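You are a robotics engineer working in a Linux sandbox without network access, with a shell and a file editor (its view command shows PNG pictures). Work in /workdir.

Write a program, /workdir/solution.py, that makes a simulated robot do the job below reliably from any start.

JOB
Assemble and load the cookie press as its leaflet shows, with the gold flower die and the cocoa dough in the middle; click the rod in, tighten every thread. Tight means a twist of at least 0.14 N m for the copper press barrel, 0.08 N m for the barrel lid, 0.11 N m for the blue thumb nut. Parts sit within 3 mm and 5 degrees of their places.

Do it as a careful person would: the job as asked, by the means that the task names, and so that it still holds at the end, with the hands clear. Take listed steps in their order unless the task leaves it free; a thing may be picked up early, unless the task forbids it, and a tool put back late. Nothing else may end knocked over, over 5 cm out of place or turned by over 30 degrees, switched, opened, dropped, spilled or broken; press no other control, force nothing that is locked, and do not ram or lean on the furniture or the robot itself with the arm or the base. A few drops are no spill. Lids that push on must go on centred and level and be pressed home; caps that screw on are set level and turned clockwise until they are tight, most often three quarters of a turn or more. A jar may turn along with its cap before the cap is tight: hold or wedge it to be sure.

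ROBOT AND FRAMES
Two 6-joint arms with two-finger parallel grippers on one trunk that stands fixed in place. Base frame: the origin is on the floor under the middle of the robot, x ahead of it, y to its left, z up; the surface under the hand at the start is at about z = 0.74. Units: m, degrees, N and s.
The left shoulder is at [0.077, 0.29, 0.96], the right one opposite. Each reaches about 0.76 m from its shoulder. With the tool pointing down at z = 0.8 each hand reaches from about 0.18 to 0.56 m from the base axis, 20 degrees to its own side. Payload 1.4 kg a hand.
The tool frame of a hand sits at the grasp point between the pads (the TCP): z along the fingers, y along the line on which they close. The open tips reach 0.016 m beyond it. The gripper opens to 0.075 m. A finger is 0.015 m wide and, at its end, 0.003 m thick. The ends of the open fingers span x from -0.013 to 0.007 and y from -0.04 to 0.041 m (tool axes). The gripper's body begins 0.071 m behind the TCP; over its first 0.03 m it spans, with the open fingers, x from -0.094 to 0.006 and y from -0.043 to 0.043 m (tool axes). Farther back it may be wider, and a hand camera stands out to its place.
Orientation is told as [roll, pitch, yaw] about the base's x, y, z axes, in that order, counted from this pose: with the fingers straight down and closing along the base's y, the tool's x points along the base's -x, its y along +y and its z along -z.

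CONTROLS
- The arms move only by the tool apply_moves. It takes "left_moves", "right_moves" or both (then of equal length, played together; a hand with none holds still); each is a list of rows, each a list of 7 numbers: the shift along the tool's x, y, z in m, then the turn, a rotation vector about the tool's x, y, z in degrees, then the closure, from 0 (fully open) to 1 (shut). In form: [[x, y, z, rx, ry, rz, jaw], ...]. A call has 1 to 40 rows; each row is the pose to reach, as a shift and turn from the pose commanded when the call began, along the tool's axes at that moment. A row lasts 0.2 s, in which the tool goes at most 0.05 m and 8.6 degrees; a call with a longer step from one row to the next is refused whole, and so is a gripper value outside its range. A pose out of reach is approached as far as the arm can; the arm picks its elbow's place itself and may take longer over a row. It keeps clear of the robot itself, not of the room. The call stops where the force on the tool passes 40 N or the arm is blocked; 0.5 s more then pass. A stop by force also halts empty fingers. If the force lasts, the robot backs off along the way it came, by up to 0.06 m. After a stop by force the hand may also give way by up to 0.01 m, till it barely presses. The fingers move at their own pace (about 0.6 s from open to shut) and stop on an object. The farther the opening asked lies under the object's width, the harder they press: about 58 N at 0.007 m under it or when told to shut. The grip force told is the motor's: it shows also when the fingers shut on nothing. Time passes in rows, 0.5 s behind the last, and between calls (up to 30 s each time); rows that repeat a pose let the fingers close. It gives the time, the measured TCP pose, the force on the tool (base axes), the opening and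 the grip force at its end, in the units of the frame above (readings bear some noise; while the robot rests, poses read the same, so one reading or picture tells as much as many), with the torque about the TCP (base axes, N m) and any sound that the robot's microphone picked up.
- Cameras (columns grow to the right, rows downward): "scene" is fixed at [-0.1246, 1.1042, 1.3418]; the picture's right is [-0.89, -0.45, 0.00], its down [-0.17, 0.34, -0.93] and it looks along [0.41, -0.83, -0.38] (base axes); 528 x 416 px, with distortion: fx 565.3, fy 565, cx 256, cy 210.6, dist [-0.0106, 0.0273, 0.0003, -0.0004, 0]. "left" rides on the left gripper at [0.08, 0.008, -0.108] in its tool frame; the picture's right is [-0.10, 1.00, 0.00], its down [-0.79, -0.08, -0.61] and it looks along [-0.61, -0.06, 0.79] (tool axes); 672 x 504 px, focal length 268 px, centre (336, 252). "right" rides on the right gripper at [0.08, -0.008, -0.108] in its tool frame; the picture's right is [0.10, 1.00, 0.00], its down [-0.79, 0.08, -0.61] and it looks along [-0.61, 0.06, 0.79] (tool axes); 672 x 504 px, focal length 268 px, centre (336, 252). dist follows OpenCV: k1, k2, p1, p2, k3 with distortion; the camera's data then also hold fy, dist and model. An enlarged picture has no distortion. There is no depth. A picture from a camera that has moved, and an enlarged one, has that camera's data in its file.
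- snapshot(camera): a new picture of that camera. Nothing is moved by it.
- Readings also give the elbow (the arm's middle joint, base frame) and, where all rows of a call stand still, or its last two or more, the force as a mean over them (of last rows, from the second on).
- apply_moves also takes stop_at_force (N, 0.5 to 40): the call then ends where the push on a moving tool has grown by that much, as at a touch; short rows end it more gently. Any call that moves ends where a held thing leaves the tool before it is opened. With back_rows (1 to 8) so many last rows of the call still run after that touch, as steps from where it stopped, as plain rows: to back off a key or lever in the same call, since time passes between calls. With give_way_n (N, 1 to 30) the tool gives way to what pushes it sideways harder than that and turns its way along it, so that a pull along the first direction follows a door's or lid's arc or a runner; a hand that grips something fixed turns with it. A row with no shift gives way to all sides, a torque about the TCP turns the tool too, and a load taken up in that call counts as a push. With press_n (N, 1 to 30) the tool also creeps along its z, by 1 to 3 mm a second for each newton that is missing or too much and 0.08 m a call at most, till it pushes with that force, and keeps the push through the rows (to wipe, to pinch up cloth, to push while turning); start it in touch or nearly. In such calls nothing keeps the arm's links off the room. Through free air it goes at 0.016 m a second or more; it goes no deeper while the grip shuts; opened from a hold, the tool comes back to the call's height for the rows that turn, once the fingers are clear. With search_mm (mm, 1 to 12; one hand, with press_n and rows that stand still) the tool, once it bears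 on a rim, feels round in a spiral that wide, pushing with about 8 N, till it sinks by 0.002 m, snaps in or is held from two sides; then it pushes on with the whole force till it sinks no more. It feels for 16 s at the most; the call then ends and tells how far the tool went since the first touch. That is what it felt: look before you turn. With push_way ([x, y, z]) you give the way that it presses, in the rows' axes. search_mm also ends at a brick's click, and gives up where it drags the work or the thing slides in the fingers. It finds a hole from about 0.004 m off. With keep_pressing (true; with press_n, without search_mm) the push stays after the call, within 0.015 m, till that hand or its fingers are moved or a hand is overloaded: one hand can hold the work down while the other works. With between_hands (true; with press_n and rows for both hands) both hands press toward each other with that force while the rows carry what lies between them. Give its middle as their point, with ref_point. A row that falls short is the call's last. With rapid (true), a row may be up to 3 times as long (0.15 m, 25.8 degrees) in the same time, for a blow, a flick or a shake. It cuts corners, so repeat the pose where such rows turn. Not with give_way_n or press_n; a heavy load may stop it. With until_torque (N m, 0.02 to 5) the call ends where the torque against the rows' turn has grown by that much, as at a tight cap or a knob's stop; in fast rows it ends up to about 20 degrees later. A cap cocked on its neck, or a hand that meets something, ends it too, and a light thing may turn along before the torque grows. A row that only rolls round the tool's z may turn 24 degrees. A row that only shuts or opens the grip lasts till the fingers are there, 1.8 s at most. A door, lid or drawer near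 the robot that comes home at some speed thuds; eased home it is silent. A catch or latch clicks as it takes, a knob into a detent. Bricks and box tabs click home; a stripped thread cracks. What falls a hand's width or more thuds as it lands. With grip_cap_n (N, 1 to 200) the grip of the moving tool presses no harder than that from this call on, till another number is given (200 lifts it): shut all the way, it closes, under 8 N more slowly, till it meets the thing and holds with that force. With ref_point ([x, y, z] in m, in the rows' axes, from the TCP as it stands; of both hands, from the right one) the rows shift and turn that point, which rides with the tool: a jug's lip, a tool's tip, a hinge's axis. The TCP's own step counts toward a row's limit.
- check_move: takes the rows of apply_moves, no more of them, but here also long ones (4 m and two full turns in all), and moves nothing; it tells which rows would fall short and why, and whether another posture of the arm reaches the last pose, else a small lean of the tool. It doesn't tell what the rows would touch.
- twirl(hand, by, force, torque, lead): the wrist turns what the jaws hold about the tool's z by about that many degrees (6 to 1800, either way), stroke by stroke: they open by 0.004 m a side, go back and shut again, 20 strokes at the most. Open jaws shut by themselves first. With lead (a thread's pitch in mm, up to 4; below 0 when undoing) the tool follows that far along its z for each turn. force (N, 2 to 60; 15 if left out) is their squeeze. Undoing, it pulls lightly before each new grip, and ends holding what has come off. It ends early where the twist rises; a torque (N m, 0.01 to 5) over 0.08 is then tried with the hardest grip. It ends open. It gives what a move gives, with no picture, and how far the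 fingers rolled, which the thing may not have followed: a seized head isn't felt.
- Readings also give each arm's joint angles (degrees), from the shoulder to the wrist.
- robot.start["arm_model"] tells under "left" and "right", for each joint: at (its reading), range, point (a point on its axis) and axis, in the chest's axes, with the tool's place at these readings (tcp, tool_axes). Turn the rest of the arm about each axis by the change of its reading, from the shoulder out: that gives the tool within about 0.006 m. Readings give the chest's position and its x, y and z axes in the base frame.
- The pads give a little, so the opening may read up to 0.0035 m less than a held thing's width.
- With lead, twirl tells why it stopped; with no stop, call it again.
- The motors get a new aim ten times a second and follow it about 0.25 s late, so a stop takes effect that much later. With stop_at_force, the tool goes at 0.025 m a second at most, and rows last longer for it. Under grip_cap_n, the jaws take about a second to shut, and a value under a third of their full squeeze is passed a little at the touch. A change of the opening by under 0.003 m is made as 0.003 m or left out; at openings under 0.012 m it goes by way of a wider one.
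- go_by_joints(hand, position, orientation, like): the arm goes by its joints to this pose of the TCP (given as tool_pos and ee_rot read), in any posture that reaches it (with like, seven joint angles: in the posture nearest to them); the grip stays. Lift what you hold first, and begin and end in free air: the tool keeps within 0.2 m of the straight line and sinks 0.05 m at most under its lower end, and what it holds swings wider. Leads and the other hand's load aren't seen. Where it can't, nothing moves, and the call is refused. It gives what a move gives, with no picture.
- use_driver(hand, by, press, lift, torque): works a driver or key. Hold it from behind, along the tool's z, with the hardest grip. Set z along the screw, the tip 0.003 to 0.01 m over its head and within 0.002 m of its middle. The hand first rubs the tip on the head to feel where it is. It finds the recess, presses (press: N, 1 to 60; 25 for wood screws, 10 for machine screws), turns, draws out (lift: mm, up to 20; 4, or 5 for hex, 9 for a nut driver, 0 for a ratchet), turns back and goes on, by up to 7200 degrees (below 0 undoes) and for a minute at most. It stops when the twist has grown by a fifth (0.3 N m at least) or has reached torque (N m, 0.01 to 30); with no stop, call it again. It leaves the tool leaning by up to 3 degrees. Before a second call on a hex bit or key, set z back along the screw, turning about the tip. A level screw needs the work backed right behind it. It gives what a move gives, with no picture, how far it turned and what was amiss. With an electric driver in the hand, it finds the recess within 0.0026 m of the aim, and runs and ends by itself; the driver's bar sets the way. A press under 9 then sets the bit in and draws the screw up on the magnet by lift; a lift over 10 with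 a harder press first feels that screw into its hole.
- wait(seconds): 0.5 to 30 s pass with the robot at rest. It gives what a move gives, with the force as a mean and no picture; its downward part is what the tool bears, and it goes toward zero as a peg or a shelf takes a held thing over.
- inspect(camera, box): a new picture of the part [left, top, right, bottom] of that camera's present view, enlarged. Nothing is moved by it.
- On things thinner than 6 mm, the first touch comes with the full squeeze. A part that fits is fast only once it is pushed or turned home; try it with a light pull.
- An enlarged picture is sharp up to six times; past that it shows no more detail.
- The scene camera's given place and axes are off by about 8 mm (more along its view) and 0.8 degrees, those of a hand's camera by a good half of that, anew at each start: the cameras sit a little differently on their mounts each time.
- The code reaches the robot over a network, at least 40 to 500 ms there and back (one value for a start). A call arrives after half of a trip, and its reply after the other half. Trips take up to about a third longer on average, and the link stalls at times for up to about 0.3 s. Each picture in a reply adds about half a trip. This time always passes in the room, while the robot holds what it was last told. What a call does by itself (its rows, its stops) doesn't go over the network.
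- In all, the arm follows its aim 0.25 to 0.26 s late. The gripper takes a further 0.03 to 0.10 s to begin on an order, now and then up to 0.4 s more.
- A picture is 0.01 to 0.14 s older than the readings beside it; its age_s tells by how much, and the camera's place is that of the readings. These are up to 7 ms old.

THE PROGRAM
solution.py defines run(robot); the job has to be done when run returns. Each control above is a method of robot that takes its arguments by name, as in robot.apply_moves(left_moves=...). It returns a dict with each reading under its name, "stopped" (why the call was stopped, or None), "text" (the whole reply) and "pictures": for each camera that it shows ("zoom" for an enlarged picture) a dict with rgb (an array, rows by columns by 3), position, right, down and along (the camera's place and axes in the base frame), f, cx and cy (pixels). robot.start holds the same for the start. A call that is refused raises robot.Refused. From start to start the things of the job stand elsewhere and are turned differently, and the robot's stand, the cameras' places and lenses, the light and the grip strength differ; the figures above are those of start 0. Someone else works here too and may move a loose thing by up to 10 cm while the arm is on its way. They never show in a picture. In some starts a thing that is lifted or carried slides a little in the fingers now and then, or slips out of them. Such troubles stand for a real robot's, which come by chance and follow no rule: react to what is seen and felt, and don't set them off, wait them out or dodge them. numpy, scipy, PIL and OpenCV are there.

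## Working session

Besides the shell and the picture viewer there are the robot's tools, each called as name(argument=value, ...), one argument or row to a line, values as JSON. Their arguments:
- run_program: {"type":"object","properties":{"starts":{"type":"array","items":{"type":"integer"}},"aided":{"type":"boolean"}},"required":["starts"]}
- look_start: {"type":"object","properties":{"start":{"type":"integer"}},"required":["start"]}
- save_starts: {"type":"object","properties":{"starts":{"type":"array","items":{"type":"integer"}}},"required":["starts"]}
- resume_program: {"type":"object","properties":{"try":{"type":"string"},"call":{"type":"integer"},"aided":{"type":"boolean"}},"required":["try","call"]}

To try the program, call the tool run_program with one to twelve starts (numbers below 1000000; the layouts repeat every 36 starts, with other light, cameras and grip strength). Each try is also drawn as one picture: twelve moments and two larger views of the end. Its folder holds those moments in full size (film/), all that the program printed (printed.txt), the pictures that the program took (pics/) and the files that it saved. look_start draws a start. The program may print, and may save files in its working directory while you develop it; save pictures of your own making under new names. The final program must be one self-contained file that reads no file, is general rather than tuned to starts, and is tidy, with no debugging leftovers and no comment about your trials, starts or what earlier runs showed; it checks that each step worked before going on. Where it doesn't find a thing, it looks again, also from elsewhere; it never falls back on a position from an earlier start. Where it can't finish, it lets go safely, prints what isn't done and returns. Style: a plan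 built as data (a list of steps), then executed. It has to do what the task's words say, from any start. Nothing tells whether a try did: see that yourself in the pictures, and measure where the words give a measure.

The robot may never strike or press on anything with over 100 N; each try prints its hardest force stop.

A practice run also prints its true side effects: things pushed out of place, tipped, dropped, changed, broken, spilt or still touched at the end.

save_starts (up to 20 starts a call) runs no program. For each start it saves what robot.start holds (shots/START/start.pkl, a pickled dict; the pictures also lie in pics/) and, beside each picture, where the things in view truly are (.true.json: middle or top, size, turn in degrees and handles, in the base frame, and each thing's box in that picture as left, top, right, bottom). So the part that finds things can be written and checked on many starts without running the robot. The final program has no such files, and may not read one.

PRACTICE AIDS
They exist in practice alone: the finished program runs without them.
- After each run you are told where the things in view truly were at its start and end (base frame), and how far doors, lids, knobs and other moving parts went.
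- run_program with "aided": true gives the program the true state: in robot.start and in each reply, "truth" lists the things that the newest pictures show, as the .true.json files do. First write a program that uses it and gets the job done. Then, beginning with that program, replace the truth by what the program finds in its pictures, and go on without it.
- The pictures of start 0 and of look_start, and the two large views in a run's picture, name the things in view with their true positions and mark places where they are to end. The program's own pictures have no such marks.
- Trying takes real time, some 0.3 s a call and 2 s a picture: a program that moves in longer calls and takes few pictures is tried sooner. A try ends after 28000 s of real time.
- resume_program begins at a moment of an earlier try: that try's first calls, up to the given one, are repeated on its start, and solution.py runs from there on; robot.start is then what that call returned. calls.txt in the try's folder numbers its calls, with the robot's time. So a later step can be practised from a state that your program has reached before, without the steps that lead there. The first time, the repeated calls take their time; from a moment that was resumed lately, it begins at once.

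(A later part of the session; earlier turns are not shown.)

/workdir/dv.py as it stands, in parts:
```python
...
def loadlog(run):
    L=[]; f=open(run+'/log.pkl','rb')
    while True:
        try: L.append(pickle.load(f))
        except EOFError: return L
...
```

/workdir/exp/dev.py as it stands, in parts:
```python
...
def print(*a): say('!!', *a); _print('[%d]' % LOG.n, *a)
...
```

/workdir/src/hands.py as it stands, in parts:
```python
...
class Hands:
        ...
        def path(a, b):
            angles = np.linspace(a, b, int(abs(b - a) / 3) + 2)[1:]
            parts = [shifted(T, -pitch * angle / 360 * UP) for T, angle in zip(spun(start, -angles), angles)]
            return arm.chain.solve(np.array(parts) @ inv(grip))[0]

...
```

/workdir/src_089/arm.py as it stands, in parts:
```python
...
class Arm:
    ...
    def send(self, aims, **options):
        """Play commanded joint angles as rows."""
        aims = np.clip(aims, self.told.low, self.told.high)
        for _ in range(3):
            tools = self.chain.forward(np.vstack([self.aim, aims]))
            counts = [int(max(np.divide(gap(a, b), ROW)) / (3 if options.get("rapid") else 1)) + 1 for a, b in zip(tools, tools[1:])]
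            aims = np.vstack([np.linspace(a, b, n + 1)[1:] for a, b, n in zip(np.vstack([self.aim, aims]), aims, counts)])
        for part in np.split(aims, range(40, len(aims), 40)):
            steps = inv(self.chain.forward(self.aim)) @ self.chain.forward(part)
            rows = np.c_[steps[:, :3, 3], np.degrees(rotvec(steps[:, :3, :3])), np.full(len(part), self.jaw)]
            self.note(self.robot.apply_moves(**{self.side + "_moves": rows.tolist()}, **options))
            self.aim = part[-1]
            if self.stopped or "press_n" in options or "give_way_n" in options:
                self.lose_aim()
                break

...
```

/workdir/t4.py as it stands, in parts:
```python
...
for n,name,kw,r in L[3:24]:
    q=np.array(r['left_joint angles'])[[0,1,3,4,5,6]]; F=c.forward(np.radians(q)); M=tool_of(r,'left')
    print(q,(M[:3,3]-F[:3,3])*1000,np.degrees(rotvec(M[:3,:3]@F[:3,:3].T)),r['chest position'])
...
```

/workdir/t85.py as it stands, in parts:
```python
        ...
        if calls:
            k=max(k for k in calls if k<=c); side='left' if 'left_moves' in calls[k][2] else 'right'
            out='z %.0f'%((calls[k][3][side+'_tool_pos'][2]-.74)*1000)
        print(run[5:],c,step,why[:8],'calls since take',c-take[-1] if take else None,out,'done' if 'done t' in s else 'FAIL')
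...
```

run_program(
  starts=[80,81,82,83,84,85,86,87,88,89,90,91],
)

```text
start 80: the program ran to its end; ended at 327 s after 149 calls; force stops 0; side effects: none; picture: runs/093_start80/film.png
truly, at the start (base frame, m): cookie press foot middle [0.473, 0.13, 0.756], turned 169.0 degrees; flower die middle [0.461, 0.271, 0.763], turned -76.0 degrees; honey dough round middle [0.458, -0.05, 0.759], turned -101.0 degrees; cocoa dough round middle [0.404, -0.003, 0.759], turned -101.0 degrees; honey dough round middle [0.391, -0.073, 0.759], turned -101.0 degrees; press piston middle [0.354, 0.167, 0.753], turned 146.0 degrees; press handle middle [0.578, 0.109, 0.746], turned -42.0 degrees; copper press barrel middle [0.659, 0.335, 0.765], turned -100.0 degrees; piston rod middle [0.573, 0.015, 0.795], turned -85.0 degrees; barrel lid middle [0.382, 0.377, 0.751], turned 170.0 degrees; blue thumb nut middle [0.566, -0.151, 0.748], turned 143.0 degrees; star die middle [0.383, 0.252, 0.763], turned -76.0 degrees; dough plate middle [0.418, -0.042, 0.746], turned -101.0 degrees; die holder middle [0.461, 0.271, 0.75], turned -76.0 degrees; ribbon die middle [0.539, 0.29, 0.763], turned -76.0 degrees; rod holder middle [0.573, 0.015, 0.756], turned -85.0 degrees
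truly, at the end (base frame, m): cookie press foot middle [0.37, 0.335, 0.756], turned -83.0 degrees; flower die middle [0.371, 0.335, 0.76], turned -61.0 degrees; honey dough round middle [0.458, -0.05, 0.759], turned -101.0 degrees; cocoa dough round middle [0.404, -0.003, 0.759], turned -101.0 degrees; honey dough round middle [0.391, -0.073, 0.759], turned -101.0 degrees; press piston middle [0.354, 0.167, 0.753], turned 146.0 degrees; press handle middle [0.578, 0.109, 0.746], turned -42.0 degrees; copper press barrel middle [0.687, 0.321, 0.765], turned -15.0 degrees; piston rod middle [0.573, 0.015, 0.795], turned -85.0 degrees; barrel lid middle [0.363, 0.457, 0.751], turned -175.0 degrees; blue thumb nut middle [0.566, -0.151, 0.748], turned 143.0 degrees; star die middle [0.383, 0.252, 0.763], turned -76.0 degrees; die holder middle [0.461, 0.271, 0.75], turned -76.0 degrees; ribbon die middle [0.539, 0.29, 0.763], turned -76.0 degrees; sugar bee middle [0.595, 0.51, 0.764], turned 0.0 degrees; sugar flower middle [0.595, 0.555, 0.762], turned 0.0 degrees
[135] insert barrel: the left arm was stopped: stopped in row 8 (left hand): the held thing left the tool; the commanded pose is now the measured one
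[148] insert barrel: neither hand can get at the barrel
[148] insert barrel: neither hand can get at the barrel
[148] insert barrel: neither hand can get at the barrel
[148] insert barrel: neither hand can get at the barrel
[148] insert barrel: neither hand can get at the barrel
[149] Not done from insert barrel

start 81: the program ran to its end; ended at 1315 s after 901 calls; force stops 0; side effects: none; picture: runs/093_start81/film.png
truly, at the start (base frame, m): cookie press foot middle [0.368, 0.166, 0.756], turned -114.0 degrees; flower die middle [0.462, 0.36, 0.763], turned -58.0 degrees; honey dough round middle [0.415, -0.07, 0.759], turned -77.0 degrees; cocoa dough round middle [0.347, -0.048, 0.759], turned -77.0 degrees; honey dough round middle [0.363, -0.118, 0.759], turned -77.0 degrees; press piston middle [0.63, 0.109, 0.753], turned -19.0 degrees; press handle middle [0.563, -0.132, 0.746], turned 37.0 degrees; copper press barrel middle [0.583, 0.207, 0.765], turned 150.0 degrees; piston rod middle [0.591, -0.027, 0.795], turned -69.0 degrees; barrel lid middle [0.538, 0.08, 0.751], turned -115.0 degrees; blue thumb nut middle [0.3, 0.26, 0.748], turned -131.0 degrees; dough plate middle [0.375, -0.079, 0.746], turned -77.0 degrees; star die middle [0.394, 0.317, 0.763], turned -58.0 degrees; die holder middle [0.462, 0.36, 0.75], turned -58.0 degrees; rod holder middle [0.591, -0.027, 0.756], turned -69.0 degrees; ribbon die middle [0.529, 0.403, 0.763], turned -58.0 degrees
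truly, at the end (base frame, m): cookie press foot middle [0.34, 0.179, 0.756], turned -119.0 degrees; flower die middle [0.341, 0.178, 0.761], turned -94.0 degrees; honey dough round middle [0.341, 0.178, 0.775], turned -43.0 degrees; press piston middle [0.341, 0.178, 0.861], turned -20.0 degrees; press handle middle [0.341, 0.179, 0.938], turned -47.0 degrees; copper press barrel middle [0.34, 0.179, 0.82], turned 51.0 degrees; piston rod middle [0.341, 0.178, 0.907], turned -46.0 degrees; barrel lid middle [0.34, 0.179, 0.876], turned -103.0 degrees; blue thumb nut middle [0.341, 0.179, 0.952], turned 163.0 degrees; star die middle [0.394, 0.317, 0.763], turned -58.0 degrees; die holder middle [0.462, 0.36, 0.75], turned -58.0 degrees; ribbon die middle [0.529, 0.403, 0.763], turned -58.0 degrees; sugar bee middle [0.545, 0.51, 0.764], turned 0.0 degrees; sugar flower middle [0.545, 0.555, 0.762], turned 0.0 degrees; sugar bee middle [0.545, 0.6, 0.764], turned 0.0 degrees; sugar flower middle [0.545, 0.645, 0.762], turned 0.0 degrees
[901] done t 1315 real 1732

start 82: the program ran to its end; ended at 1181 s after 886 calls; force stops 0; side effects: none; picture: runs/093_start82/film.png
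truly, at the start (base frame, m): cookie press foot middle [0.572, 0.155, 0.756], turned 82.0 degrees; flower die middle [0.491, 0.308, 0.763], turned -88.0 degrees; honey dough round middle [0.431, -0.045, 0.759], turned -95.0 degrees; cocoa dough round middle [0.373, -0.004, 0.759], turned -95.0 degrees; honey dough round middle [0.367, -0.075, 0.759], turned -95.0 degrees; press piston middle [0.322, 0.168, 0.753], turned -61.0 degrees; press handle middle [0.54, -0.103, 0.746], turned 147.0 degrees; copper press barrel middle [0.291, 0.332, 0.765], turned -100.0 degrees; piston rod middle [0.565, -0.013, 0.795], turned -95.0 degrees; barrel lid middle [0.411, 0.15, 0.751], turned -38.0 degrees; blue thumb nut middle [0.268, 0.029, 0.748], turned -115.0 degrees; dough plate middle [0.39, -0.041, 0.746], turned -95.0 degrees; star die middle [0.411, 0.305, 0.763], turned -88.0 degrees; rod holder middle [0.565, -0.013, 0.756], turned -95.0 degrees; die holder middle [0.491, 0.308, 0.75], turned -88.0 degrees; ribbon die middle [0.571, 0.311, 0.763], turned -88.0 degrees
truly, at the end (base frame, m): cookie press foot middle [0.323, 0.197, 0.756], turned 67.0 degrees; flower die middle [0.323, 0.196, 0.76], turned -148.0 degrees; press piston middle [0.323, 0.197, 0.861], turned -48.0 degrees; press handle middle [0.323, 0.197, 0.937], turned 127.0 degrees; copper press barrel middle [0.323, 0.197, 0.82], turned 69.0 degrees; piston rod middle [0.323, 0.197, 0.906], turned -58.0 degrees; barrel lid middle [0.323, 0.197, 0.876], turned -69.0 degrees; blue thumb nut middle [0.323, 0.197, 0.952], turned -99.0 degrees; star die middle [0.411, 0.305, 0.763], turned -88.0 degrees; die holder middle [0.491, 0.308, 0.75], turned -88.0 degrees; ribbon die middle [0.571,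 0.311, 0.763], turned -88.0 degrees; dough plate middle [0.39, -0.041, 0.746], turned -95.0 degrees
[886] done t 1181 real 1768

start 83: the program ran to its end; ended at 1140 s after 865 calls; force stops 0; side effects: none; picture: runs/093_start83/film.png
truly, at the start (base frame, m): cookie press foot middle [0.304, 0.153, 0.756], turned -156.0 degrees; flower die middle [0.49, 0.291, 0.763], turned -88.0 degrees; honey dough round middle [0.424, -0.103, 0.759], turned -92.0 degrees; cocoa dough round middle [0.363, -0.065, 0.759], turned -92.0 degrees; honey dough round middle [0.361, -0.136, 0.759], turned -92.0 degrees; press piston middle [0.405, 0.209, 0.753], turned 45.0 degrees; press handle middle [0.569, -0.204, 0.746], turned 160.0 degrees; copper press barrel middle [0.59, 0.002, 0.765], turned -46.0 degrees; piston rod middle [0.528, -0.114, 0.795], turned -80.0 degrees; barrel lid middle [0.568, 0.127, 0.751], turned 45.0 degrees; blue thumb nut middle [0.443, 0.057, 0.748], turned -53.0 degrees; dough plate middle [0.383, -0.102, 0.746], turned -92.0 degrees; star die middle [0.41, 0.289, 0.763], turned -88.0 degrees; rod holder middle [0.528, -0.114, 0.756], turned -80.0 degrees; die holder middle [0.49, 0.291, 0.75], turned -88.0 degrees; ribbon die middle [0.57, 0.294, 0.763], turned -88.0 degrees
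truly, at the end (base frame, m): cookie press foot middle [0.323, 0.159, 0.756], turned -156.0 degrees; flower die middle [0.323, 0.16, 0.76], turned -119.0 degrees; press piston middle [0.324, 0.158, 0.861], turned 37.0 degrees; press handle middle [0.324, 0.158, 0.937], turned -50.0 degrees; copper press barrel middle [0.323, 0.159, 0.82], turned 54.0 degrees; piston rod middle [0.324, 0.158, 0.906], turned -53.0 degrees; barrel lid middle [0.323, 0.159, 0.876], turned 30.0 degrees; blue thumb nut middle [0.324, 0.158, 0.952], turned -73.0 degrees; star die middle [0.41, 0.289, 0.763], turned -88.0 degrees; die holder middle [0.49, 0.291, 0.75], turned -88.0 degrees; sugar bee middle [0.545, 0.46, 0.764], turned 0.0 degrees; ribbon die middle [0.57, 0.294, 0.763], turned -88.0 degrees; dough plate middle [0.383, -0.102, 0.746], turned -92.0 degrees; pick holder middle [0.545, 0.595, 0.752], turned -90.0 degrees; rod holder middle [0.526, -0.114, 0.756], turned -80.0 degrees; honey-topped comb cake middle [0.63, 0.536, 0.756], turned -90.0 degrees
[865] done t 1140 real 1640

start 84: the program ran to its end; ended at 1116 s after 893 calls; force stops 0; side effects: none; picture: runs/093_start84/film.png
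truly, at the start (base frame, m): cookie press foot middle [0.453, 0.105, 0.756], turned 10.0 degrees; flower die middle [0.471, 0.326, 0.763], turned -89.0 degrees; honey dough round middle [0.442, -0.085, 0.759], turned -90.0 degrees; cocoa dough round middle [0.381, -0.049, 0.759], turned -90.0 degrees; honey dough round middle [0.381, -0.121, 0.759], turned -90.0 degrees; press piston middle [0.478, 0.211, 0.753], turned 72.0 degrees; press handle middle [0.349, 0.063, 0.746], turned -128.0 degrees; copper press barrel middle [0.661, 0.308, 0.765], turned 62.0 degrees; piston rod middle [0.555, 0.026, 0.795], turned -78.0 degrees; barrel lid middle [0.522, 0.415, 0.751], turned 19.0 degrees; blue thumb nut middle [0.626, 0.094, 0.748], turned 4.0 degrees; dough plate middle [0.401, -0.085, 0.746], turned -90.0 degrees; star die middle [0.391, 0.324, 0.763], turned -89.0 degrees; die holder middle [0.471, 0.326, 0.75], turned -89.0 degrees; rod holder middle [0.555, 0.026, 0.756], turned -78.0 degrees; ribbon die middle [0.551, 0.328, 0.763], turned -89.0 degrees
truly, at the end (base frame, m): cookie press foot middle [0.361, 0.235, 0.756], turned -7.0 degrees; flower die middle [0.361, 0.234, 0.76], turned -124.0 degrees; honey dough round middle [0.361, 0.233, 0.833], turned -68.0 degrees; press piston middle [0.361, 0.235, 0.861], turned -2.0 degrees; press handle middle [0.361, 0.235, 0.937], turned -4.0 degrees; copper press barrel middle [0.361, 0.235, 0.82], turned -106.0 degrees; piston rod middle [0.361, 0.235, 0.906], turned -94.0 degrees; barrel lid middle [0.361, 0.235, 0.876], turned -14.0 degrees; blue thumb nut middle [0.361, 0.235, 0.952], turned -25.0 degrees; star die middle [0.391, 0.324, 0.763], turned -89.0 degrees; die holder middle [0.471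, 0.326, 0.75], turned -89.0 degrees; ribbon die middle [0.551, 0.328, 0.763], turned -89.0 degrees; dough plate middle [0.401, -0.085, 0.746], turned -90.0 degrees
[893] done t 1116 real 1824

start 85: the program ran to its end; ended at 738 s after 570 calls; force stops 0; side effects: cp dough3 broken; picture: runs/093_start85/film.png
truly, at the start (base frame, m): cookie press foot middle [0.417, 0.04, 0.756], turned -88.0 degrees; flower die middle [0.383, 0.265, 0.763], turned -60.0 degrees; honey dough round middle [0.347, -0.103, 0.759], turned -87.0 degrees; cocoa dough round middle [0.284, -0.071, 0.759], turned -87.0 degrees; honey dough round middle [0.287, -0.142, 0.759], turned -87.0 degrees; press piston middle [0.494, 0.088, 0.753], turned 89.0 degrees; press handle middle [0.549, -0.13, 0.746], turned -114.0 degrees; copper press barrel middle [0.574, 0.094, 0.765], turned -48.0 degrees; piston rod middle [0.54, -0.023, 0.795], turned -111.0 degrees; barrel lid middle [0.339, 0.128, 0.751], turned -177.0 degrees; blue thumb nut middle [0.296, 0.022, 0.748], turned -128.0 degrees; star die middle [0.314, 0.225, 0.763], turned -60.0 degrees; dough plate middle [0.306, -0.105, 0.746], turned -87.0 degrees; die holder middle [0.383, 0.265, 0.75], turned -60.0 degrees; ribbon die middle [0.452, 0.305, 0.763], turned -60.0 degrees; rod holder middle [0.54, -0.023, 0.756], turned -111.0 degrees
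truly, at the end (base frame, m): cookie press foot middle [0.344, 0.335, 0.756], turned -108.0 degrees; flower die middle [0.343, 0.334, 0.76], turned -76.0 degrees; cocoa dough round middle [0.344, 0.333, 0.804], turned -51.0 degrees; press piston middle [0.343, 0.334, 0.84], turned 80.0 degrees; press handle middle [0.549, -0.13, 0.746], turned -114.0 degrees; copper press barrel middle [0.344, 0.335, 0.82], turned -63.0 degrees; piston rod middle [0.343, 0.333, 0.885], turned -54.0 degrees; barrel lid middle [0.339, 0.128, 0.751], turned -177.0 degrees; blue thumb nut middle [0.296, 0.022, 0.748], turned -128.0 degrees; ribbon die middle [0.452, 0.305, 0.763], turned -60.0 degrees; star die middle [0.314, 0.225, 0.763], turned -60.0 degrees; die holder middle [0.383, 0.265, 0.75], turned -60.0 degrees; sugar bee middle [0.495, 0.46, 0.764], turned 0.0 degrees; pick holder middle [0.495, 0.595, 0.752], turned -90.0 degrees; dough plate middle [0.306, -0.105, 0.746], turned -87.0 degrees
[62] stand foot: the left arm was stopped: stopped in row 9 (left hand): the held thing left the tool; the commanded pose is now the measured one
[387] insert honey: the left arm was stopped: stopped in row 17 (left hand): the held thing left the tool; the commanded pose is now the measured one
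[570] Not done from insert lid

start 86: the program ran to its end; ended at 1566 s after 939 calls; force stops 0; side effects: none; picture: runs/093_start86/film.png
truly, at the start (base frame, m): cookie press foot middle [0.288, 0.029, 0.756], turned 7.0 degrees; flower die middle [0.406, 0.233, 0.763], turned -98.0 degrees; honey dough round middle [0.359, -0.205, 0.759], turned -96.0 degrees; cocoa dough round middle [0.301, -0.163, 0.759], turned -96.0 degrees; honey dough round middle [0.294, -0.234, 0.759], turned -96.0 degrees; press piston middle [0.236, 0.188, 0.753], turned 40.0 degrees; press handle middle [0.499, -0.176, 0.746], turned 154.0 degrees; copper press barrel middle [0.398, 0.015, 0.765], turned 82.0 degrees; piston rod middle [0.54, -0.081, 0.795], turned -63.0 degrees; barrel lid middle [0.505, 0.107, 0.751], turned 126.0 degrees; blue thumb nut middle [0.327, -0.046, 0.748], turned 175.0 degrees; dough plate middle [0.318, -0.2, 0.746], turned -96.0 degrees; star die middle [0.327, 0.244, 0.763], turned -98.0 degrees; die holder middle [0.406, 0.233, 0.75], turned -98.0 degrees; ribbon die middle [0.485, 0.222, 0.763], turned -98.0 degrees; rod holder middle [0.54, -0.081, 0.756], turned -63.0 degrees
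truly, at the end (base frame, m): cookie press foot middle [0.375, 0.318, 0.756], turned 89.0 degrees; flower die middle [0.375, 0.317, 0.76], turned -69.0 degrees; press piston middle [0.376, 0.317, 0.861], turned 57.0 degrees; press handle middle [0.376, 0.318, 0.937], turned -44.0 degrees; copper press barrel middle [0.375, 0.318, 0.82], turned -85.0 degrees; piston rod middle [0.376, 0.317, 0.906], turned -43.0 degrees; barrel lid middle [0.375, 0.318, 0.876], turned 152.0 degrees; blue thumb nut middle [0.376, 0.317, 0.952], turned -137.0 degrees; star die middle [0.327, 0.244, 0.763], turned -98.0 degrees; sugar bee middle [0.495, 0.41, 0.764], turned 0.0 degrees; sugar flower middle [0.495, 0.455, 0.762], turned 0.0 degrees; sugar bee middle [0.495, 0.5, 0.764], turned 0.0 degrees; die holder middle [0.406, 0.233, 0.75], turned -98.0 degrees; dough plate middle [0.318, -0.201, 0.746], turned -96.0 degrees; sugar flower middle [0.495, 0.545, 0.762], turned 0.0 degrees; pick holder middle [0.495, 0.545, 0.752], turned -90.0 degrees
[939] done t 1566 real 2246

start 87: the program ran to its end; ended at 648 s after 482 calls; force stops 0; side effects: cp dough3 broken; picture: runs/093_start87/film.png
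truly, at the start (base frame, m): cookie press foot middle [0.521, 0.004, 0.756], turned 104.0 degrees; flower die middle [0.33, 0.26, 0.763], turned -92.0 degrees; honey dough round middle [0.353, -0.156, 0.759], turned -95.0 degrees; cocoa dough round middle [0.295, -0.115, 0.759], turned -95.0 degrees; honey dough round middle [0.288, -0.186, 0.759], turned -95.0 degrees; press piston middle [0.287, 0.086, 0.753], turned 141.0 degrees; press handle middle [0.522, -0.187, 0.746], turned 15.0 degrees; copper press barrel middle [0.418, 0.379, 0.765], turned 7.0 degrees; piston rod middle [0.493, -0.114, 0.795], turned -71.0 degrees; barrel lid middle [0.457, 0.122, 0.751], turned -111.0 degrees; blue thumb nut middle [0.298, 0.015, 0.748], turned -132.0 degrees; dough plate middle [0.312, -0.152, 0.746], turned -95.0 degrees; star die middle [0.25, 0.263, 0.763], turned -92.0 degrees; die holder middle [0.33, 0.26, 0.75], turned -92.0 degrees; ribbon die middle [0.41, 0.257, 0.763], turned -92.0 degrees; sugar bee middle [0.495, 0.46, 0.764], turned 0.0 degrees
truly, at the end (base frame, m): cookie press foot middle [0.342, 0.171, 0.756], turned -15.0 degrees; flower die middle [0.341, 0.171, 0.76], turned -146.0 degrees; cocoa dough round middle [0.341, 0.17, 0.804], turned -51.0 degrees; press piston middle [0.343, 0.171, 0.836], turned 180.0 degrees; press handle middle [0.522, -0.187, 0.746], turned 15.0 degrees; copper press barrel middle [0.342, 0.171, 0.82], turned 62.0 degrees; piston rod middle [0.343, 0.174, 0.881], turned -19.0 degrees; barrel lid middle [0.457, 0.122, 0.751], turned -111.0 degrees; blue thumb nut middle [0.298, 0.015, 0.748], turned -132.0 degrees; star die middle [0.25, 0.263, 0.763], turned -92.0 degrees; die holder middle [0.33, 0.26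, 0.75], turned -92.0 degrees; ribbon die middle [0.41, 0.257, 0.763], turned -92.0 degrees; sugar bee middle [0.495, 0.46, 0.764], turned 0.0 degrees; sugar flower middle [0.495, 0.505, 0.762], turned 0.0 degrees; sugar bee middle [0.495, 0.55, 0.764], turned 0.0 degrees; dough plate middle [0.312, -0.152, 0.746], turned -95.0 degrees
[60] stand foot: the left arm was stopped: stopped in row 8 (left hand): the held thing left the tool; the commanded pose is now the measured one
[482] Not done from insert lid

start 88: the program ran to its end; ended at 1001 s after 454 calls; force stops 0; side effects: none; picture: runs/093_start88/film.png
truly, at the start (base frame, m): cookie press foot middle [0.458, 0.165, 0.756], turned 153.0 degrees; flower die middle [0.411, 0.447, 0.763], turned -63.0 degrees; honey dough round middle [0.436, -0.001, 0.759], turned -90.0 degrees; cocoa dough round middle [0.374, 0.035, 0.759], turned -90.0 degrees; honey dough round middle [0.374, -0.036, 0.759], turned -90.0 degrees; press piston middle [0.512, 0.287, 0.753], turned 166.0 degrees; press handle middle [0.586, 0.252, 0.746], turned 81.0 degrees; copper press barrel middle [0.59, 0.408, 0.765], turned 81.0 degrees; piston rod middle [0.6, 0.114, 0.795], turned -105.0 degrees; barrel lid middle [0.356, 0.28, 0.751], turned -51.0 degrees; blue thumb nut middle [0.264, 0.102, 0.748], turned 83.0 degrees; dough plate middle [0.395, -0.001, 0.746], turned -90.0 degrees; star die middle [0.339, 0.41, 0.763], turned -63.0 degrees; die holder middle [0.411, 0.447, 0.75], turned -63.0 degrees; rod holder middle [0.6, 0.114, 0.756], turned -105.0 degrees; ribbon die middle [0.482, 0.483, 0.763], turned -63.0 degrees
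truly, at the end (base frame, m): cookie press foot middle [0.365, 0.181, 0.756], turned 153.0 degrees; flower die middle [0.365, 0.181, 0.76], turned 140.0 degrees; honey dough round middle [0.436, -0.001, 0.759], turned -90.0 degrees; cocoa dough round middle [0.374, 0.035, 0.759], turned -90.0 degrees; honey dough round middle [0.374, -0.036, 0.759], turned -90.0 degrees; press piston middle [0.512, 0.287, 0.753], turned 166.0 degrees; press handle middle [0.586, 0.252, 0.746], turned 81.0 degrees; copper press barrel middle [0.59, 0.408, 0.765], turned 81.0 degrees; piston rod middle [0.6, 0.114, 0.795], turned -105.0 degrees; barrel lid middle [0.356, 0.28, 0.751], turned -51.0 degrees; blue thumb nut middle [0.264, 0.102, 0.748], turned 83.0 degrees; star die middle [0.339, 0.41, 0.763], turned -63.0 degrees; die holder middle [0.411, 0.447, 0.75], turned -63.0 degrees; ribbon die middle [0.482, 0.483, 0.763], turned -63.0 degrees; sugar bee middle [0.545, 0.61, 0.764], turned 0.0 degrees; sugar flower middle [0.545, 0.655, 0.762], turned 0.0 degrees
[81] insert die: the left arm was stopped: stopped in row 17 (left hand): the held thing left the tool; the commanded pose is now the measured one
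[191] insert die: the die is not in its place
[256] insert die: the die is not where it was
[322] insert die: the die is not where it was
[388] insert die: the die is not where it was
[453] insert die: the die is not where it was
[454] Not done from insert die

start 89: the program ran to its end; ended at 1196 s after 900 calls; force stops 0; side effects: none; picture: runs/093_start89/film.png
truly, at the start (base frame, m): cookie press foot middle [0.551, 0.097, 0.756], turned -156.0 degrees; flower die middle [0.486, 0.31, 0.763], turned -90.0 degrees; honey dough round middle [0.407, -0.033, 0.759], turned -76.0 degrees; cocoa dough round middle [0.339, -0.014, 0.759], turned -76.0 degrees; honey dough round middle [0.356, -0.083, 0.759], turned -76.0 degrees; press piston middle [0.392, 0.21, 0.753], turned -166.0 degrees; press handle middle [0.713, -0.128, 0.746], turned -27.0 degrees; copper press barrel middle [0.511, 0.202, 0.765], turned 172.0 degrees; piston rod middle [0.528, -0.031, 0.795], turned -83.0 degrees; barrel lid middle [0.286, 0.227, 0.751], turned -55.0 degrees; blue thumb nut middle [0.421, 0.103, 0.748], turned -71.0 degrees; dough plate middle [0.367, -0.043, 0.746], turned -76.0 degrees; star die middle [0.406, 0.311, 0.763], turned -90.0 degrees; die holder middle [0.486, 0.31, 0.75], turned -90.0 degrees; rod holder middle [0.528, -0.031, 0.756], turned -83.0 degrees; ribbon die middle [0.566, 0.31, 0.763], turned -90.0 degrees
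truly, at the end (base frame, m): cookie press foot middle [0.355, 0.137, 0.756], turned -63.0 degrees; flower die middle [0.355, 0.136, 0.76], turned -114.0 degrees; honey dough round middle [0.356, 0.136, 0.833], turned -66.0 degrees; press piston middle [0.355, 0.137, 0.861], turned 137.0 degrees; press handle middle [0.356, 0.137, 0.937], turned -15.0 degrees; copper press barrel middle [0.355, 0.137, 0.82], turned 44.0 degrees; piston rod middle [0.355, 0.137, 0.906], turned -104.0 degrees; barrel lid middle [0.355, 0.137, 0.876], turned -162.0 degrees; blue thumb nut middle [0.355, 0.137, 0.952], turned -100.0 degrees; star die middle [0.406, 0.311, 0.763], turned -90.0 degrees; die holder middle [0.486, 0.31, 0.75], turned -90.0 degrees; sugar bee middle [0.545, 0.51, 0.764], turned 0.0 degrees; ribbon die middle [0.566, 0.31, 0.763], turned -90.0 degrees; sugar flower middle [0.545, 0.555, 0.762], turned 0.0 degrees; sugar bee middle [0.545, 0.6, 0.764], turned 0.0 degrees; pick holder middle [0.545, 0.645, 0.752], turned -90.0 degrees
[642] insert nut: the nut is not where it was
[900] done t 1196 real 1786

start 90: the program ran to its end; ended at 1378 s after 1029 calls; force stops 0; side effects: none; picture: runs/093_start90/film.png
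truly, at the start (base frame, m): cookie press foot middle [0.551, 0.032, 0.756], turned -36.0 degrees; flower die middle [0.583, 0.241, 0.763], turned -86.0 degrees; honey dough round middle [0.498, -0.142, 0.759], turned -99.0 degrees; cocoa dough round middle [0.443, -0.097, 0.759], turned -99.0 degrees; honey dough round middle [0.431, -0.167, 0.759], turned -99.0 degrees; press piston middle [0.557, 0.132, 0.753], turned 30.0 degrees; press handle middle [0.66, 0.121, 0.746], turned 78.0 degrees; copper press barrel middle [0.532, 0.356, 0.765], turned 45.0 degrees; piston rod middle [0.642, -0.075, 0.795], turned -107.0 degrees; barrel lid middle [0.441, 0.045, 0.751], turned 27.0 degrees; blue thumb nut middle [0.396, 0.186, 0.748], turned -114.0 degrees; dough plate middle [0.457, -0.135, 0.746], turned -99.0 degrees; sugar bee middle [0.595, 0.46, 0.764], turned 0.0 degrees; star die middle [0.503, 0.236, 0.763], turned -86.0 degrees; sugar flower middle [0.595, 0.505, 0.762], turned 0.0 degrees; sugar bee middle [0.595, 0.55, 0.764], turned 0.0 degrees
truly, at the end (base frame, m): cookie press foot middle [0.368, 0.203, 0.756], turned 102.0 degrees; honey dough round middle [0.368, 0.202, 0.833], turned -75.0 degrees; cocoa dough round middle [0.368, 0.203, 0.804], turned -73.0 degrees; honey dough round middle [0.368, 0.202, 0.775], turned -87.0 degrees; press piston middle [0.369, 0.202, 0.861], turned 107.0 degrees; press handle middle [0.369, 0.203, 0.937], turned 162.0 degrees; copper press barrel middle [0.368, 0.203, 0.82], turned -100.0 degrees; piston rod middle [0.369, 0.202, 0.906], turned -107.0 degrees; barrel lid middle [0.368, 0.203, 0.876], turned 39.0 degrees; blue thumb nut middle [0.369, 0.202, 0.952], turned -146.0 degrees; star die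 middle [0.503, 0.236, 0.763], turned -86.0 degrees; dough plate middle [0.457, -0.135, 0.746], turned -99.0 degrees; die holder middle [0.583, 0.241, 0.75], turned -86.0 degrees; pick holder middle [0.595, 0.595, 0.752], turned -90.0 degrees
[265] insert honey: the left arm was stopped: stopped in row 9 (left hand): the held thing left the tool; the commanded pose is now the measured one
[279] insert honey: the honey is not where it was
[1029] done t 1378 real 1867

start 91: the program ran to its end; ended at 1689 s after 1106 calls; force stops 0; side effects: none; picture: runs/093_start91/film.png
truly, at the start (base frame, m): cookie press foot middle [0.431, 0.009, 0.756], turned -109.0 degrees; flower die middle [0.483, 0.315, 0.763], turned -58.0 degrees; honey dough round middle [0.45, -0.161, 0.759], turned -91.0 degrees; cocoa dough round middle [0.389, -0.124, 0.759], turned -91.0 degrees; honey dough round middle [0.388, -0.195, 0.759], turned -91.0 degrees; press piston middle [0.467, 0.16, 0.753], turned 33.0 degrees; press handle middle [0.566, -0.165, 0.746], turned -132.0 degrees; copper press barrel middle [0.571, 0.168, 0.765], turned 1.0 degrees; piston rod middle [0.556, -0.065, 0.795], turned -95.0 degrees; barrel lid middle [0.336, 0.146, 0.751], turned 14.0 degrees; blue thumb nut middle [0.52, 0.042, 0.748], turned 105.0 degrees; dough plate middle [0.409, -0.16, 0.746], turned -91.0 degrees; star die middle [0.415, 0.273, 0.763], turned -58.0 degrees; die holder middle [0.483, 0.315, 0.75], turned -58.0 degrees; sugar bee middle [0.545, 0.46, 0.764], turned 0.0 degrees; sugar flower middle [0.545, 0.505, 0.762], turned 0.0 degrees
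truly, at the end (base frame, m): cookie press foot middle [0.337, 0.332, 0.756], turned -84.0 degrees; flower die middle [0.337, 0.332, 0.76], turned -48.0 degrees; honey dough round middle [0.336, 0.333, 0.775], turned -25.0 degrees; press piston middle [0.338, 0.331, 0.861], turned 18.0 degrees; press handle middle [0.337, 0.332, 0.937], turned 5.0 degrees; copper press barrel middle [0.337, 0.332, 0.82], turned -70.0 degrees; piston rod middle [0.338, 0.331, 0.906], turned -84.0 degrees; barrel lid middle [0.337, 0.332, 0.876], turned 42.0 degrees; blue thumb nut middle [0.337, 0.332, 0.952], turned 113.0 degrees; star die middle [0.415, 0.273, 0.763], turned -58.0 degrees; die holder middle [0.483, 0.315, 0.75], turned -58.0 degrees; sugar bee middle [0.545, 0.46, 0.764], turned 0.0 degrees; dough plate middle [0.409, -0.16, 0.746], turned -91.0 degrees; sugar flower middle [0.545, 0.505, 0.762], turned 0.0 degrees; ribbon die middle [0.551, 0.357, 0.763], turned -58.0 degrees; sugar bee middle [0.545, 0.55, 0.764], turned 0.0 degrees
[350] insert honey: the honey is not where it was
[820] insert handle: the handle does not go in
[1106] done t 1688 real 2434
```

```bash
cd /workdir
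for r in 093_start85 093_start87; do echo $r; awk '/step 9 /,/step 11/' runs/$r/trace.txt | grep -v ' find ' | cut -c1-150; done
```

```text
093_start85
[481] == step 9 insert rod
[498]   feel_rod pad at 50.3
[498]   take rod left cost 5.4 lean 27 w 8.9 f 58.2 grip err [-0.93  0.37 -0.94] [ 0.2   1.06 -0.03]
[500]   feel_rod pad at 50.0
[505]   feel_rod pad at 50.2
[505]   sight rod shift [ 0.14 -1.35  0.7 ] at [  0.51   2.11 141.25]
[511]   feel_rod pad at 50.2
[511]   sight rod shift [ 0.   -0.08 -0.63] at [ -0.69   0.31 137.12]
[516]   lower from 138.6 to 123.6 reached 134.7 off [ 1.46 -0.93] tilt 0.6 F [ 0.5  0.6 -0.8]
[519]   feel_rod pad at 50.1
[524]   feel_rod pad at 50.2
[524]   sight rod shift [ 0.06 -1.63 -0.21] at [  0.65   1.24 140.17]
[526]   feel_rod pad at 50.2
[526]   sight rod shift [0.31 0.13 0.19] at [  1.38   0.62 136.63]
[529]   feel_rod pad at 50.2
[529]   sight rod shift [-0.23 -0.2  -0.37] at [  1.72   0.88 137.42]
[538]   lower from 138.3 to 123.3 reached 123.4 off [ 0.24 -0.4 ] tilt 1.1 F [ 1.   0.1 -0.1]
[542]   in_place rod True [ -0.12  -0.51 121.06] tilt 0.5
[542] == state 10 t 707 real 775 s
[542] == step 10 click rod
[548]   flick aim z 70.6
[549]   flick aim z 70.1
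[550]   flick aim z 69.6
[551]   flick aim z 69.1
[552]   flick aim z 68.6
[553]   flick aim z 68.1
[554]   flick aim z 67.6
[555]   flick aim z 67.1
[556]   flick aim z 66.6
[557]   flick aim z 66.1
[558]   flick aim z 65.6
[559]   flick aim z 65.1
[560]   flick aim z 64.6
[561]   flick aim z 64.1
[562]   flick aim z 63.6
[563]   flick aim z 63.1
[564]   flick aim z 62.6
[565]   flick aim z 62.1
[566]   flick aim z 61.5
[567]   flick aim z 61.0
[568]   HEARD heard: snap, crash
[568]   flick aim z 60.5
[569] == state 11 t 735 real 794 s
[569] == step 11 insert lid
093_start87
[402] == step 9 insert rod
[412]   feel_rod pad at 52.8
[412]   take rod right cost 7.4 lean 34 w 9.0 f 49.8 grip err [-0.04 -0.08  1.15] [0.   1.16 0.23]
[414]   feel_rod pad at 52.8
[419]   feel_rod pad at 52.7
[419]   sight rod shift [ 2.38 -1.99  0.26] at [ -2.97  -1.2  143.01]
[428]   feel_rod pad at 52.7
[428]   sight rod shift [-0.21  0.72  0.9 ] at [  1.51  -1.12 135.34]
[432]   feel_rod pad at 52.7
[432]   sight rod shift [-0.2   0.08  1.16] at [  1.61  -0.82 137.07]
[445]   lower from 142.1 to 127.1 reached 128.5 off [-0.57 -0.04] tilt 0.3 F [ 0.8  1.2 -1.4]
[449]   in_place rod True [  0.66  -0.62 121.08] tilt 0.4
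[449] == state 10 t 604 real 663 s
[449] == step 10 click rod
[456]   flick aim z 70.3
[457]   flick aim z 69.8
[458]   flick aim z 69.3
[459]   flick aim z 68.8
[460]   flick aim z 68.3
[461]   flick aim z 67.8
[462]   flick aim z 67.3
[463]   flick aim z 66.8
[464]   flick aim z 66.3
[465]   flick aim z 65.8
[466]   flick aim z 65.3
[467]   flick aim z 64.8
[468]   flick aim z 64.3
[469]   flick aim z 63.8
[470]   flick aim z 63.3
[471]   flick aim z 62.8
[472]   flick aim z 62.3
[473]   flick aim z 61.8
[474]   flick aim z 61.3
[475]   flick aim z 60.8
[476]   flick aim z 60.3
[477]   flick aim z 59.8
[478]   flick aim z 59.3
[479]   flick aim z 58.8
[480]   HEARD heard: snap, crash
[480]   flick aim z 58.3
[481] == state 11 t 644 real 688 s
[481] == step 11 insert lid
```

```bash
cd /workdir && cat > t93.py <<'EOF'
import glob,re,sys
import numpy as np
from dv import *
out=[]
for f in sorted(glob.glob('runs/0[789]*_start*/trace.txt')):
    run=f.rsplit('/',1)[0]
    if int(run[5:8])<78: continue
    T=open(f).read()
    fl=[(int(m[1]),float(m[2])) for m in re.finditer(r'\[(\d+)\]\s+flick aim z (\S+)',T)]
    if not fl or not os.path.exists(run+'/log.pkl'): continue
    L=loadlog(run)
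    C={n:(kw,r) for n,name,kw,r in L if name=='apply_moves'}
    n=fl[-1][0]; kw,r=C[n]; side='left' if 'left_moves' in kw else 'right'
    ts=[C[k][1]['t'] for k,_ in fl]; dt=np.diff(ts)
    zs=np.array([C[k][1][side+'_tool_pos'][2] for k,_ in fl])*1000
    q=np.array(r[side+'_joint angles'])[[0,1,3,4,5,6]]
    out.append((fl[-1][1],'%s %s n%d aim0 %.1f aim %.1f dt %.2f/%.2f rows %d q %s z %s %s'%(run[5:],side[0],len(fl),fl[0][1],fl[-1][1],np.median(dt),dt[-1],len(kw[side+'_moves']),q.round().astype(int),(zs[-3:]-zs[0]).round(1),'CRASH' if 'crash' in r['text'] else 'STOP' if r['stopped'] else '')))
for _,l in sorted(out): print(l.replace('  ',' '))
EOF
python3 t93.py
```

```text
087_start59 l n34 aim0 71.8 aim 3.7 dt 1.10/1.10 rows 2 q [ -2  5 120 53 89 -3] z [-17.7 -21.6 -67.3] STOP
093_start86 l n31 aim0 70.6 aim 55.6 dt 1.30/1.30 rows 2 q [ -4  8 105 67 88 -2] z [ -9.7 -16.4 -13.6] 
089_start69 l n31 aim0 71.5 aim 56.4 dt 1.00/1.00 rows 2 q [ 14  7 107 65 89  2] z [-13.9 -16.1 -19. ] 
081_start52 l n29 aim0 70.5 aim 56.5 dt 1.10/1.00 rows 2 q [ 22  8 104 67 89  5] z [-13.1 -14.1 -13.7] 
079_start40 l n27 aim0 70.0 aim 56.9 dt 1.00/1.00 rows 2 q [ 4  8 105 67 90  7] z [-11.9 -14.6 -14. ] 
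089_start72 l n28 aim0 70.6 aim 57.1 dt 1.00/1.00 rows 2 q [ 10  8 105 68 92 -2] z [-11.4 -14.1 -14.9] 
078_start39 l n23 aim0 68.7 aim 57.7 dt 1.00/1.00 rows 2 q [ 28 12 100 70 89 -3] z [-4. -5.4 -6.6] 
093_start87 l n25 aim0 70.3 aim 58.3 dt 1.00/0.90 rows 2 q [ 26  7 107 67 91 -7] z [-10.8 -12.6 -15.4] CRASH
081_start50 l n25 aim0 70.7 aim 58.6 dt 1.00/0.90 rows 2 q [ -5  3 111 65 88 -4] z [-13.9 -15.7 -18.9] 
093_start90 l n27 aim0 71.6 aim 58.6 dt 1.00/1.00 rows 2 q [ 19  8 105 67 92  8] z [ -9.9 -11.4 -15.5] 
078_start33 l n27 aim0 71.8 aim 58.7 dt 1.30/1.40 rows 2 q [ 14  7 106 65 90  2] z [-13.5 -15.9 -18.8] 
089_start79 l n25 aim0 70.7 aim 58.7 dt 1.00/1.00 rows 2 q [ 22  3 110 67 91  7] z [ -6.7 -10.2 -10.9] 
078_start32 l n27 aim0 71.9 aim 58.9 dt 1.00/1.00 rows 2 q [ -4  1 112 66 89 -4] z [ -8.3 -8.9 -12.5] 
081_start53 l n24 aim0 70.5 aim 59.0 dt 1.30/1.20 rows 2 q [ 14  8 105 66 87  1] z [-11.3 -10.9 -14.2] 
089_start70 l n26 aim0 71.6 aim 59.0 dt 1.00/0.90 rows 2 q [11 18 95 71 91 -3] z [ -8.4 -11.7 -17.7] 
089_start76 l n27 aim0 72.0 aim 59.0 dt 1.00/1.00 rows 2 q [ 3  7 105 67 90  6] z [-13.9 -13.5 -14.7] 
078_start34 l n24 aim0 70.7 aim 59.2 dt 1.20/1.20 rows 2 q [10 18 93 72 91 -3] z [-6.7 -9.6 -9.8] 
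079_start44 l n24 aim0 70.9 aim 59.3 dt 1.00/1.00 rows 2 q [ -6  4 109 66 92 -2] z [-10.2 -14.1 -12.8] 
089_start78 l n27 aim0 72.5 aim 59.5 dt 1.10/1.10 rows 2 q [-12 -3 114 63 90 -14] z [-13.1 -12.6 -14.2] 
093_start83 l n20 aim0 69.1 aim 59.6 dt 1.00/1.00 rows 2 q [ 29  4 109 69 91 -2] z [ -8.3 -10.4 -10.1] 
081_start51 l n22 aim0 70.4 aim 59.8 dt 1.00/1.00 rows 2 q [ 26  4 111 65 91 -6] z [-10.2 -11.6 -19.6] 
089_start77 l n21 aim0 69.9 aim 59.9 dt 1.00/1.00 rows 2 q [ -9 -6 118 69 90 25] z [ -7.4 -12. -13.1] 
083_start60 l n22 aim0 70.5 aim 60.0 dt 1.20/1.20 rows 2 q [ -6  2 111 67 91 -6] z [-8.4 -8.9 -9.5] 
078_start38 l n23 aim0 71.2 aim 60.2 dt 1.00/1.00 rows 2 q [ 14  8 104 70 90  1] z [-12.9 -12.3 -11.4] 
083_start57 l n22 aim0 70.7 aim 60.2 dt 1.20/1.30 rows 2 q [ 15  8 104 69 92 -1] z [ -8.6 -17.3 -13.5] 
079_start43 l n20 aim0 69.9 aim 60.4 dt 1.30/1.30 rows 2 q [-13 -1 114 68 91  1] z [ -7.9 -9.2 -10.9] 
081_start55 l n20 aim0 69.9 aim 60.4 dt 1.20/1.30 rows 2 q [ -7  1 112 70 90 -3] z [ -9.6 -10.5 -10.4] 
089_start74 l n24 aim0 71.9 aim 60.4 dt 1.00/1.00 rows 2 q [ 14  8 106 69 91  2] z [-12.6 -14.8 -17.8] 
093_start85 l n21 aim0 70.6 aim 60.5 dt 1.00/1.00 rows 2 q [-10 -3 116 63 88 -11] z [-20.5 -17.6 -19.8] CRASH
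089_start73 l n22 aim0 71.2 aim 60.7 dt 1.00/1.00 rows 2 q [23 13 99 70 91 -6] z [-12.6 -20.4 -15.6] 
083_start56 l n23 aim0 71.8 aim 60.8 dt 1.10/1.10 rows 2 q [ 13  6 107 68 93 -6] z [-12.4 -14.2 -12.5] 
083_start65 l n21 aim0 71.1 aim 61.0 dt 1.00/1.00 rows 2 q [ 9  3 110 66 87 13] z [ -8.4 -10.3 -11.7] 
079_start41 l n19 aim0 70.1 aim 61.1 dt 1.10/1.30 rows 2 q [-10 -7 119 69 90 24] z [-8.4 -8. -8.5] 
079_start45 l n20 aim0 70.9 aim 61.3 dt 1.10/1.10 rows 2 q [ 25  3 109 67 90 10] z [ -6.3 -11.1 -9.8] 
083_start63 l n21 aim0 71.4 aim 61.4 dt 1.00/1.00 rows 2 q [ 7  2 111 66 88  8] z [-10.8 -12.  -9. ] 
083_start58 l n26 aim0 74.0 aim 61.5 dt 1.00/1.00 rows 2 q [ 9  8 104 64 89  9] z [-11.9 -14.9 -11.1] 
083_start64 l n21 aim0 71.5 aim 61.5 dt 1.00/1.00 rows 2 q [ 15 -2 115 66 89 14] z [ -9.3 -11.1 -11.9] 
093_start81 l n15 aim0 68.5 aim 61.5 dt 1.10/1.10 rows 2 q [ 24  5 107 67 90 -6] z [ -7.  -8.3 -12.2] 
078_start37 l n16 aim0 69.1 aim 61.6 dt 1.00/1.00 rows 2 q [ 23 11 101 70 91 -7] z [-9.7 -9.2 -9.9] 
093_start89 l n23 aim0 72.6 aim 61.6 dt 1.00/1.00 rows 2 q [ 29  9 103 66 87  1] z [-10.4 -13.9 -15.7] 
081_start54 l n20 aim0 71.3 aim 61.8 dt 1.00/1.00 rows 2 q [ 18 10 103 68 93  7] z [ -7.4 -12.7 -16.2] 
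078_start31 l n21 aim0 72.0 aim 62.0 dt 1.20/1.20 rows 2 q [ 2  8 105 72 90  1] z [ -8.1 -10.1 -9. ] 
089_start71 l n20 aim0 71.6 aim 62.1 dt 1.10/1.10 rows 2 q [ 15  4 110 73 88  6] z [ -9.5 -11.1 -12.5] 
093_start84 l n22 aim0 72.6 aim 62.1 dt 1.00/0.90 rows 2 q [ 12  4 109 66 89 -2] z [-10.2 -9.6 -13. ] 
082_start48 l n20 aim0 72.0 aim 62.5 dt 1.40/1.40 rows 2 q [ 12  4 108 67 89 -2] z [-10.7 -10.4 -11. ] 
093_start91 l n17 aim0 70.6 aim 62.6 dt 1.30/1.30 rows 2 q [ -6  2 111 70 90 -3] z [-0.7 -8.2 -8.8] 
078_start35 l n21 aim0 73.2 aim 63.2 dt 1.10/1.10 rows 2 q [ 15  3 111 72 88  6] z [ -6.4 -10. -10.5] 
093_start82 l n22 aim0 73.8 aim 63.2 dt 1.00/1.00 rows 2 q [ 19  7 107 74 86  2] z [-13.3 -11.8 -15.1] 
083_start67 l n18 aim0 71.9 aim 63.4 dt 1.30/1.30 rows 2 q [18 13 99 72 90 2] z [-13.1 -14.4 -14.5] 
083_start62 l n13 aim0 70.2 aim 64.2 dt 1.00/1.00 rows 2 q [ 9  6 106 70 93 10] z [-9.9 -9.7 -8.3] 
079_start46 l n17 aim0 72.8 aim 64.8 dt 1.05/1.10 rows 2 q [ -8  0 113 74 86 -9] z [ -8.5 -9.5 -10.9] 
083_start59 l n16 aim0 72.4 aim 64.9 dt 1.10/1.10 rows 2 q [ -2  1 112 67 89 -3] z [-4.9 -7.9 -7.7] CRASH
079_start42 l n16 aim0 73.0 aim 65.4 dt 1.40/1.40 rows 2 q [-13  0 111 63 90  0] z [ 1.1 -0.2 -2.7] 
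081_start49 l n8 aim0 71.1 aim 67.6 dt 1.00/1.00 rows 2 q [ -9 -4 116 64 88 -11] z [-10.7 -10.2 -11.3] 
089_start68 l n10 aim0 73.6 aim 69.1 dt 1.10/1.10 rows 2 q [ 2  4 110 65 89  1] z [ -7.4 -14.5 -20.1] 
```

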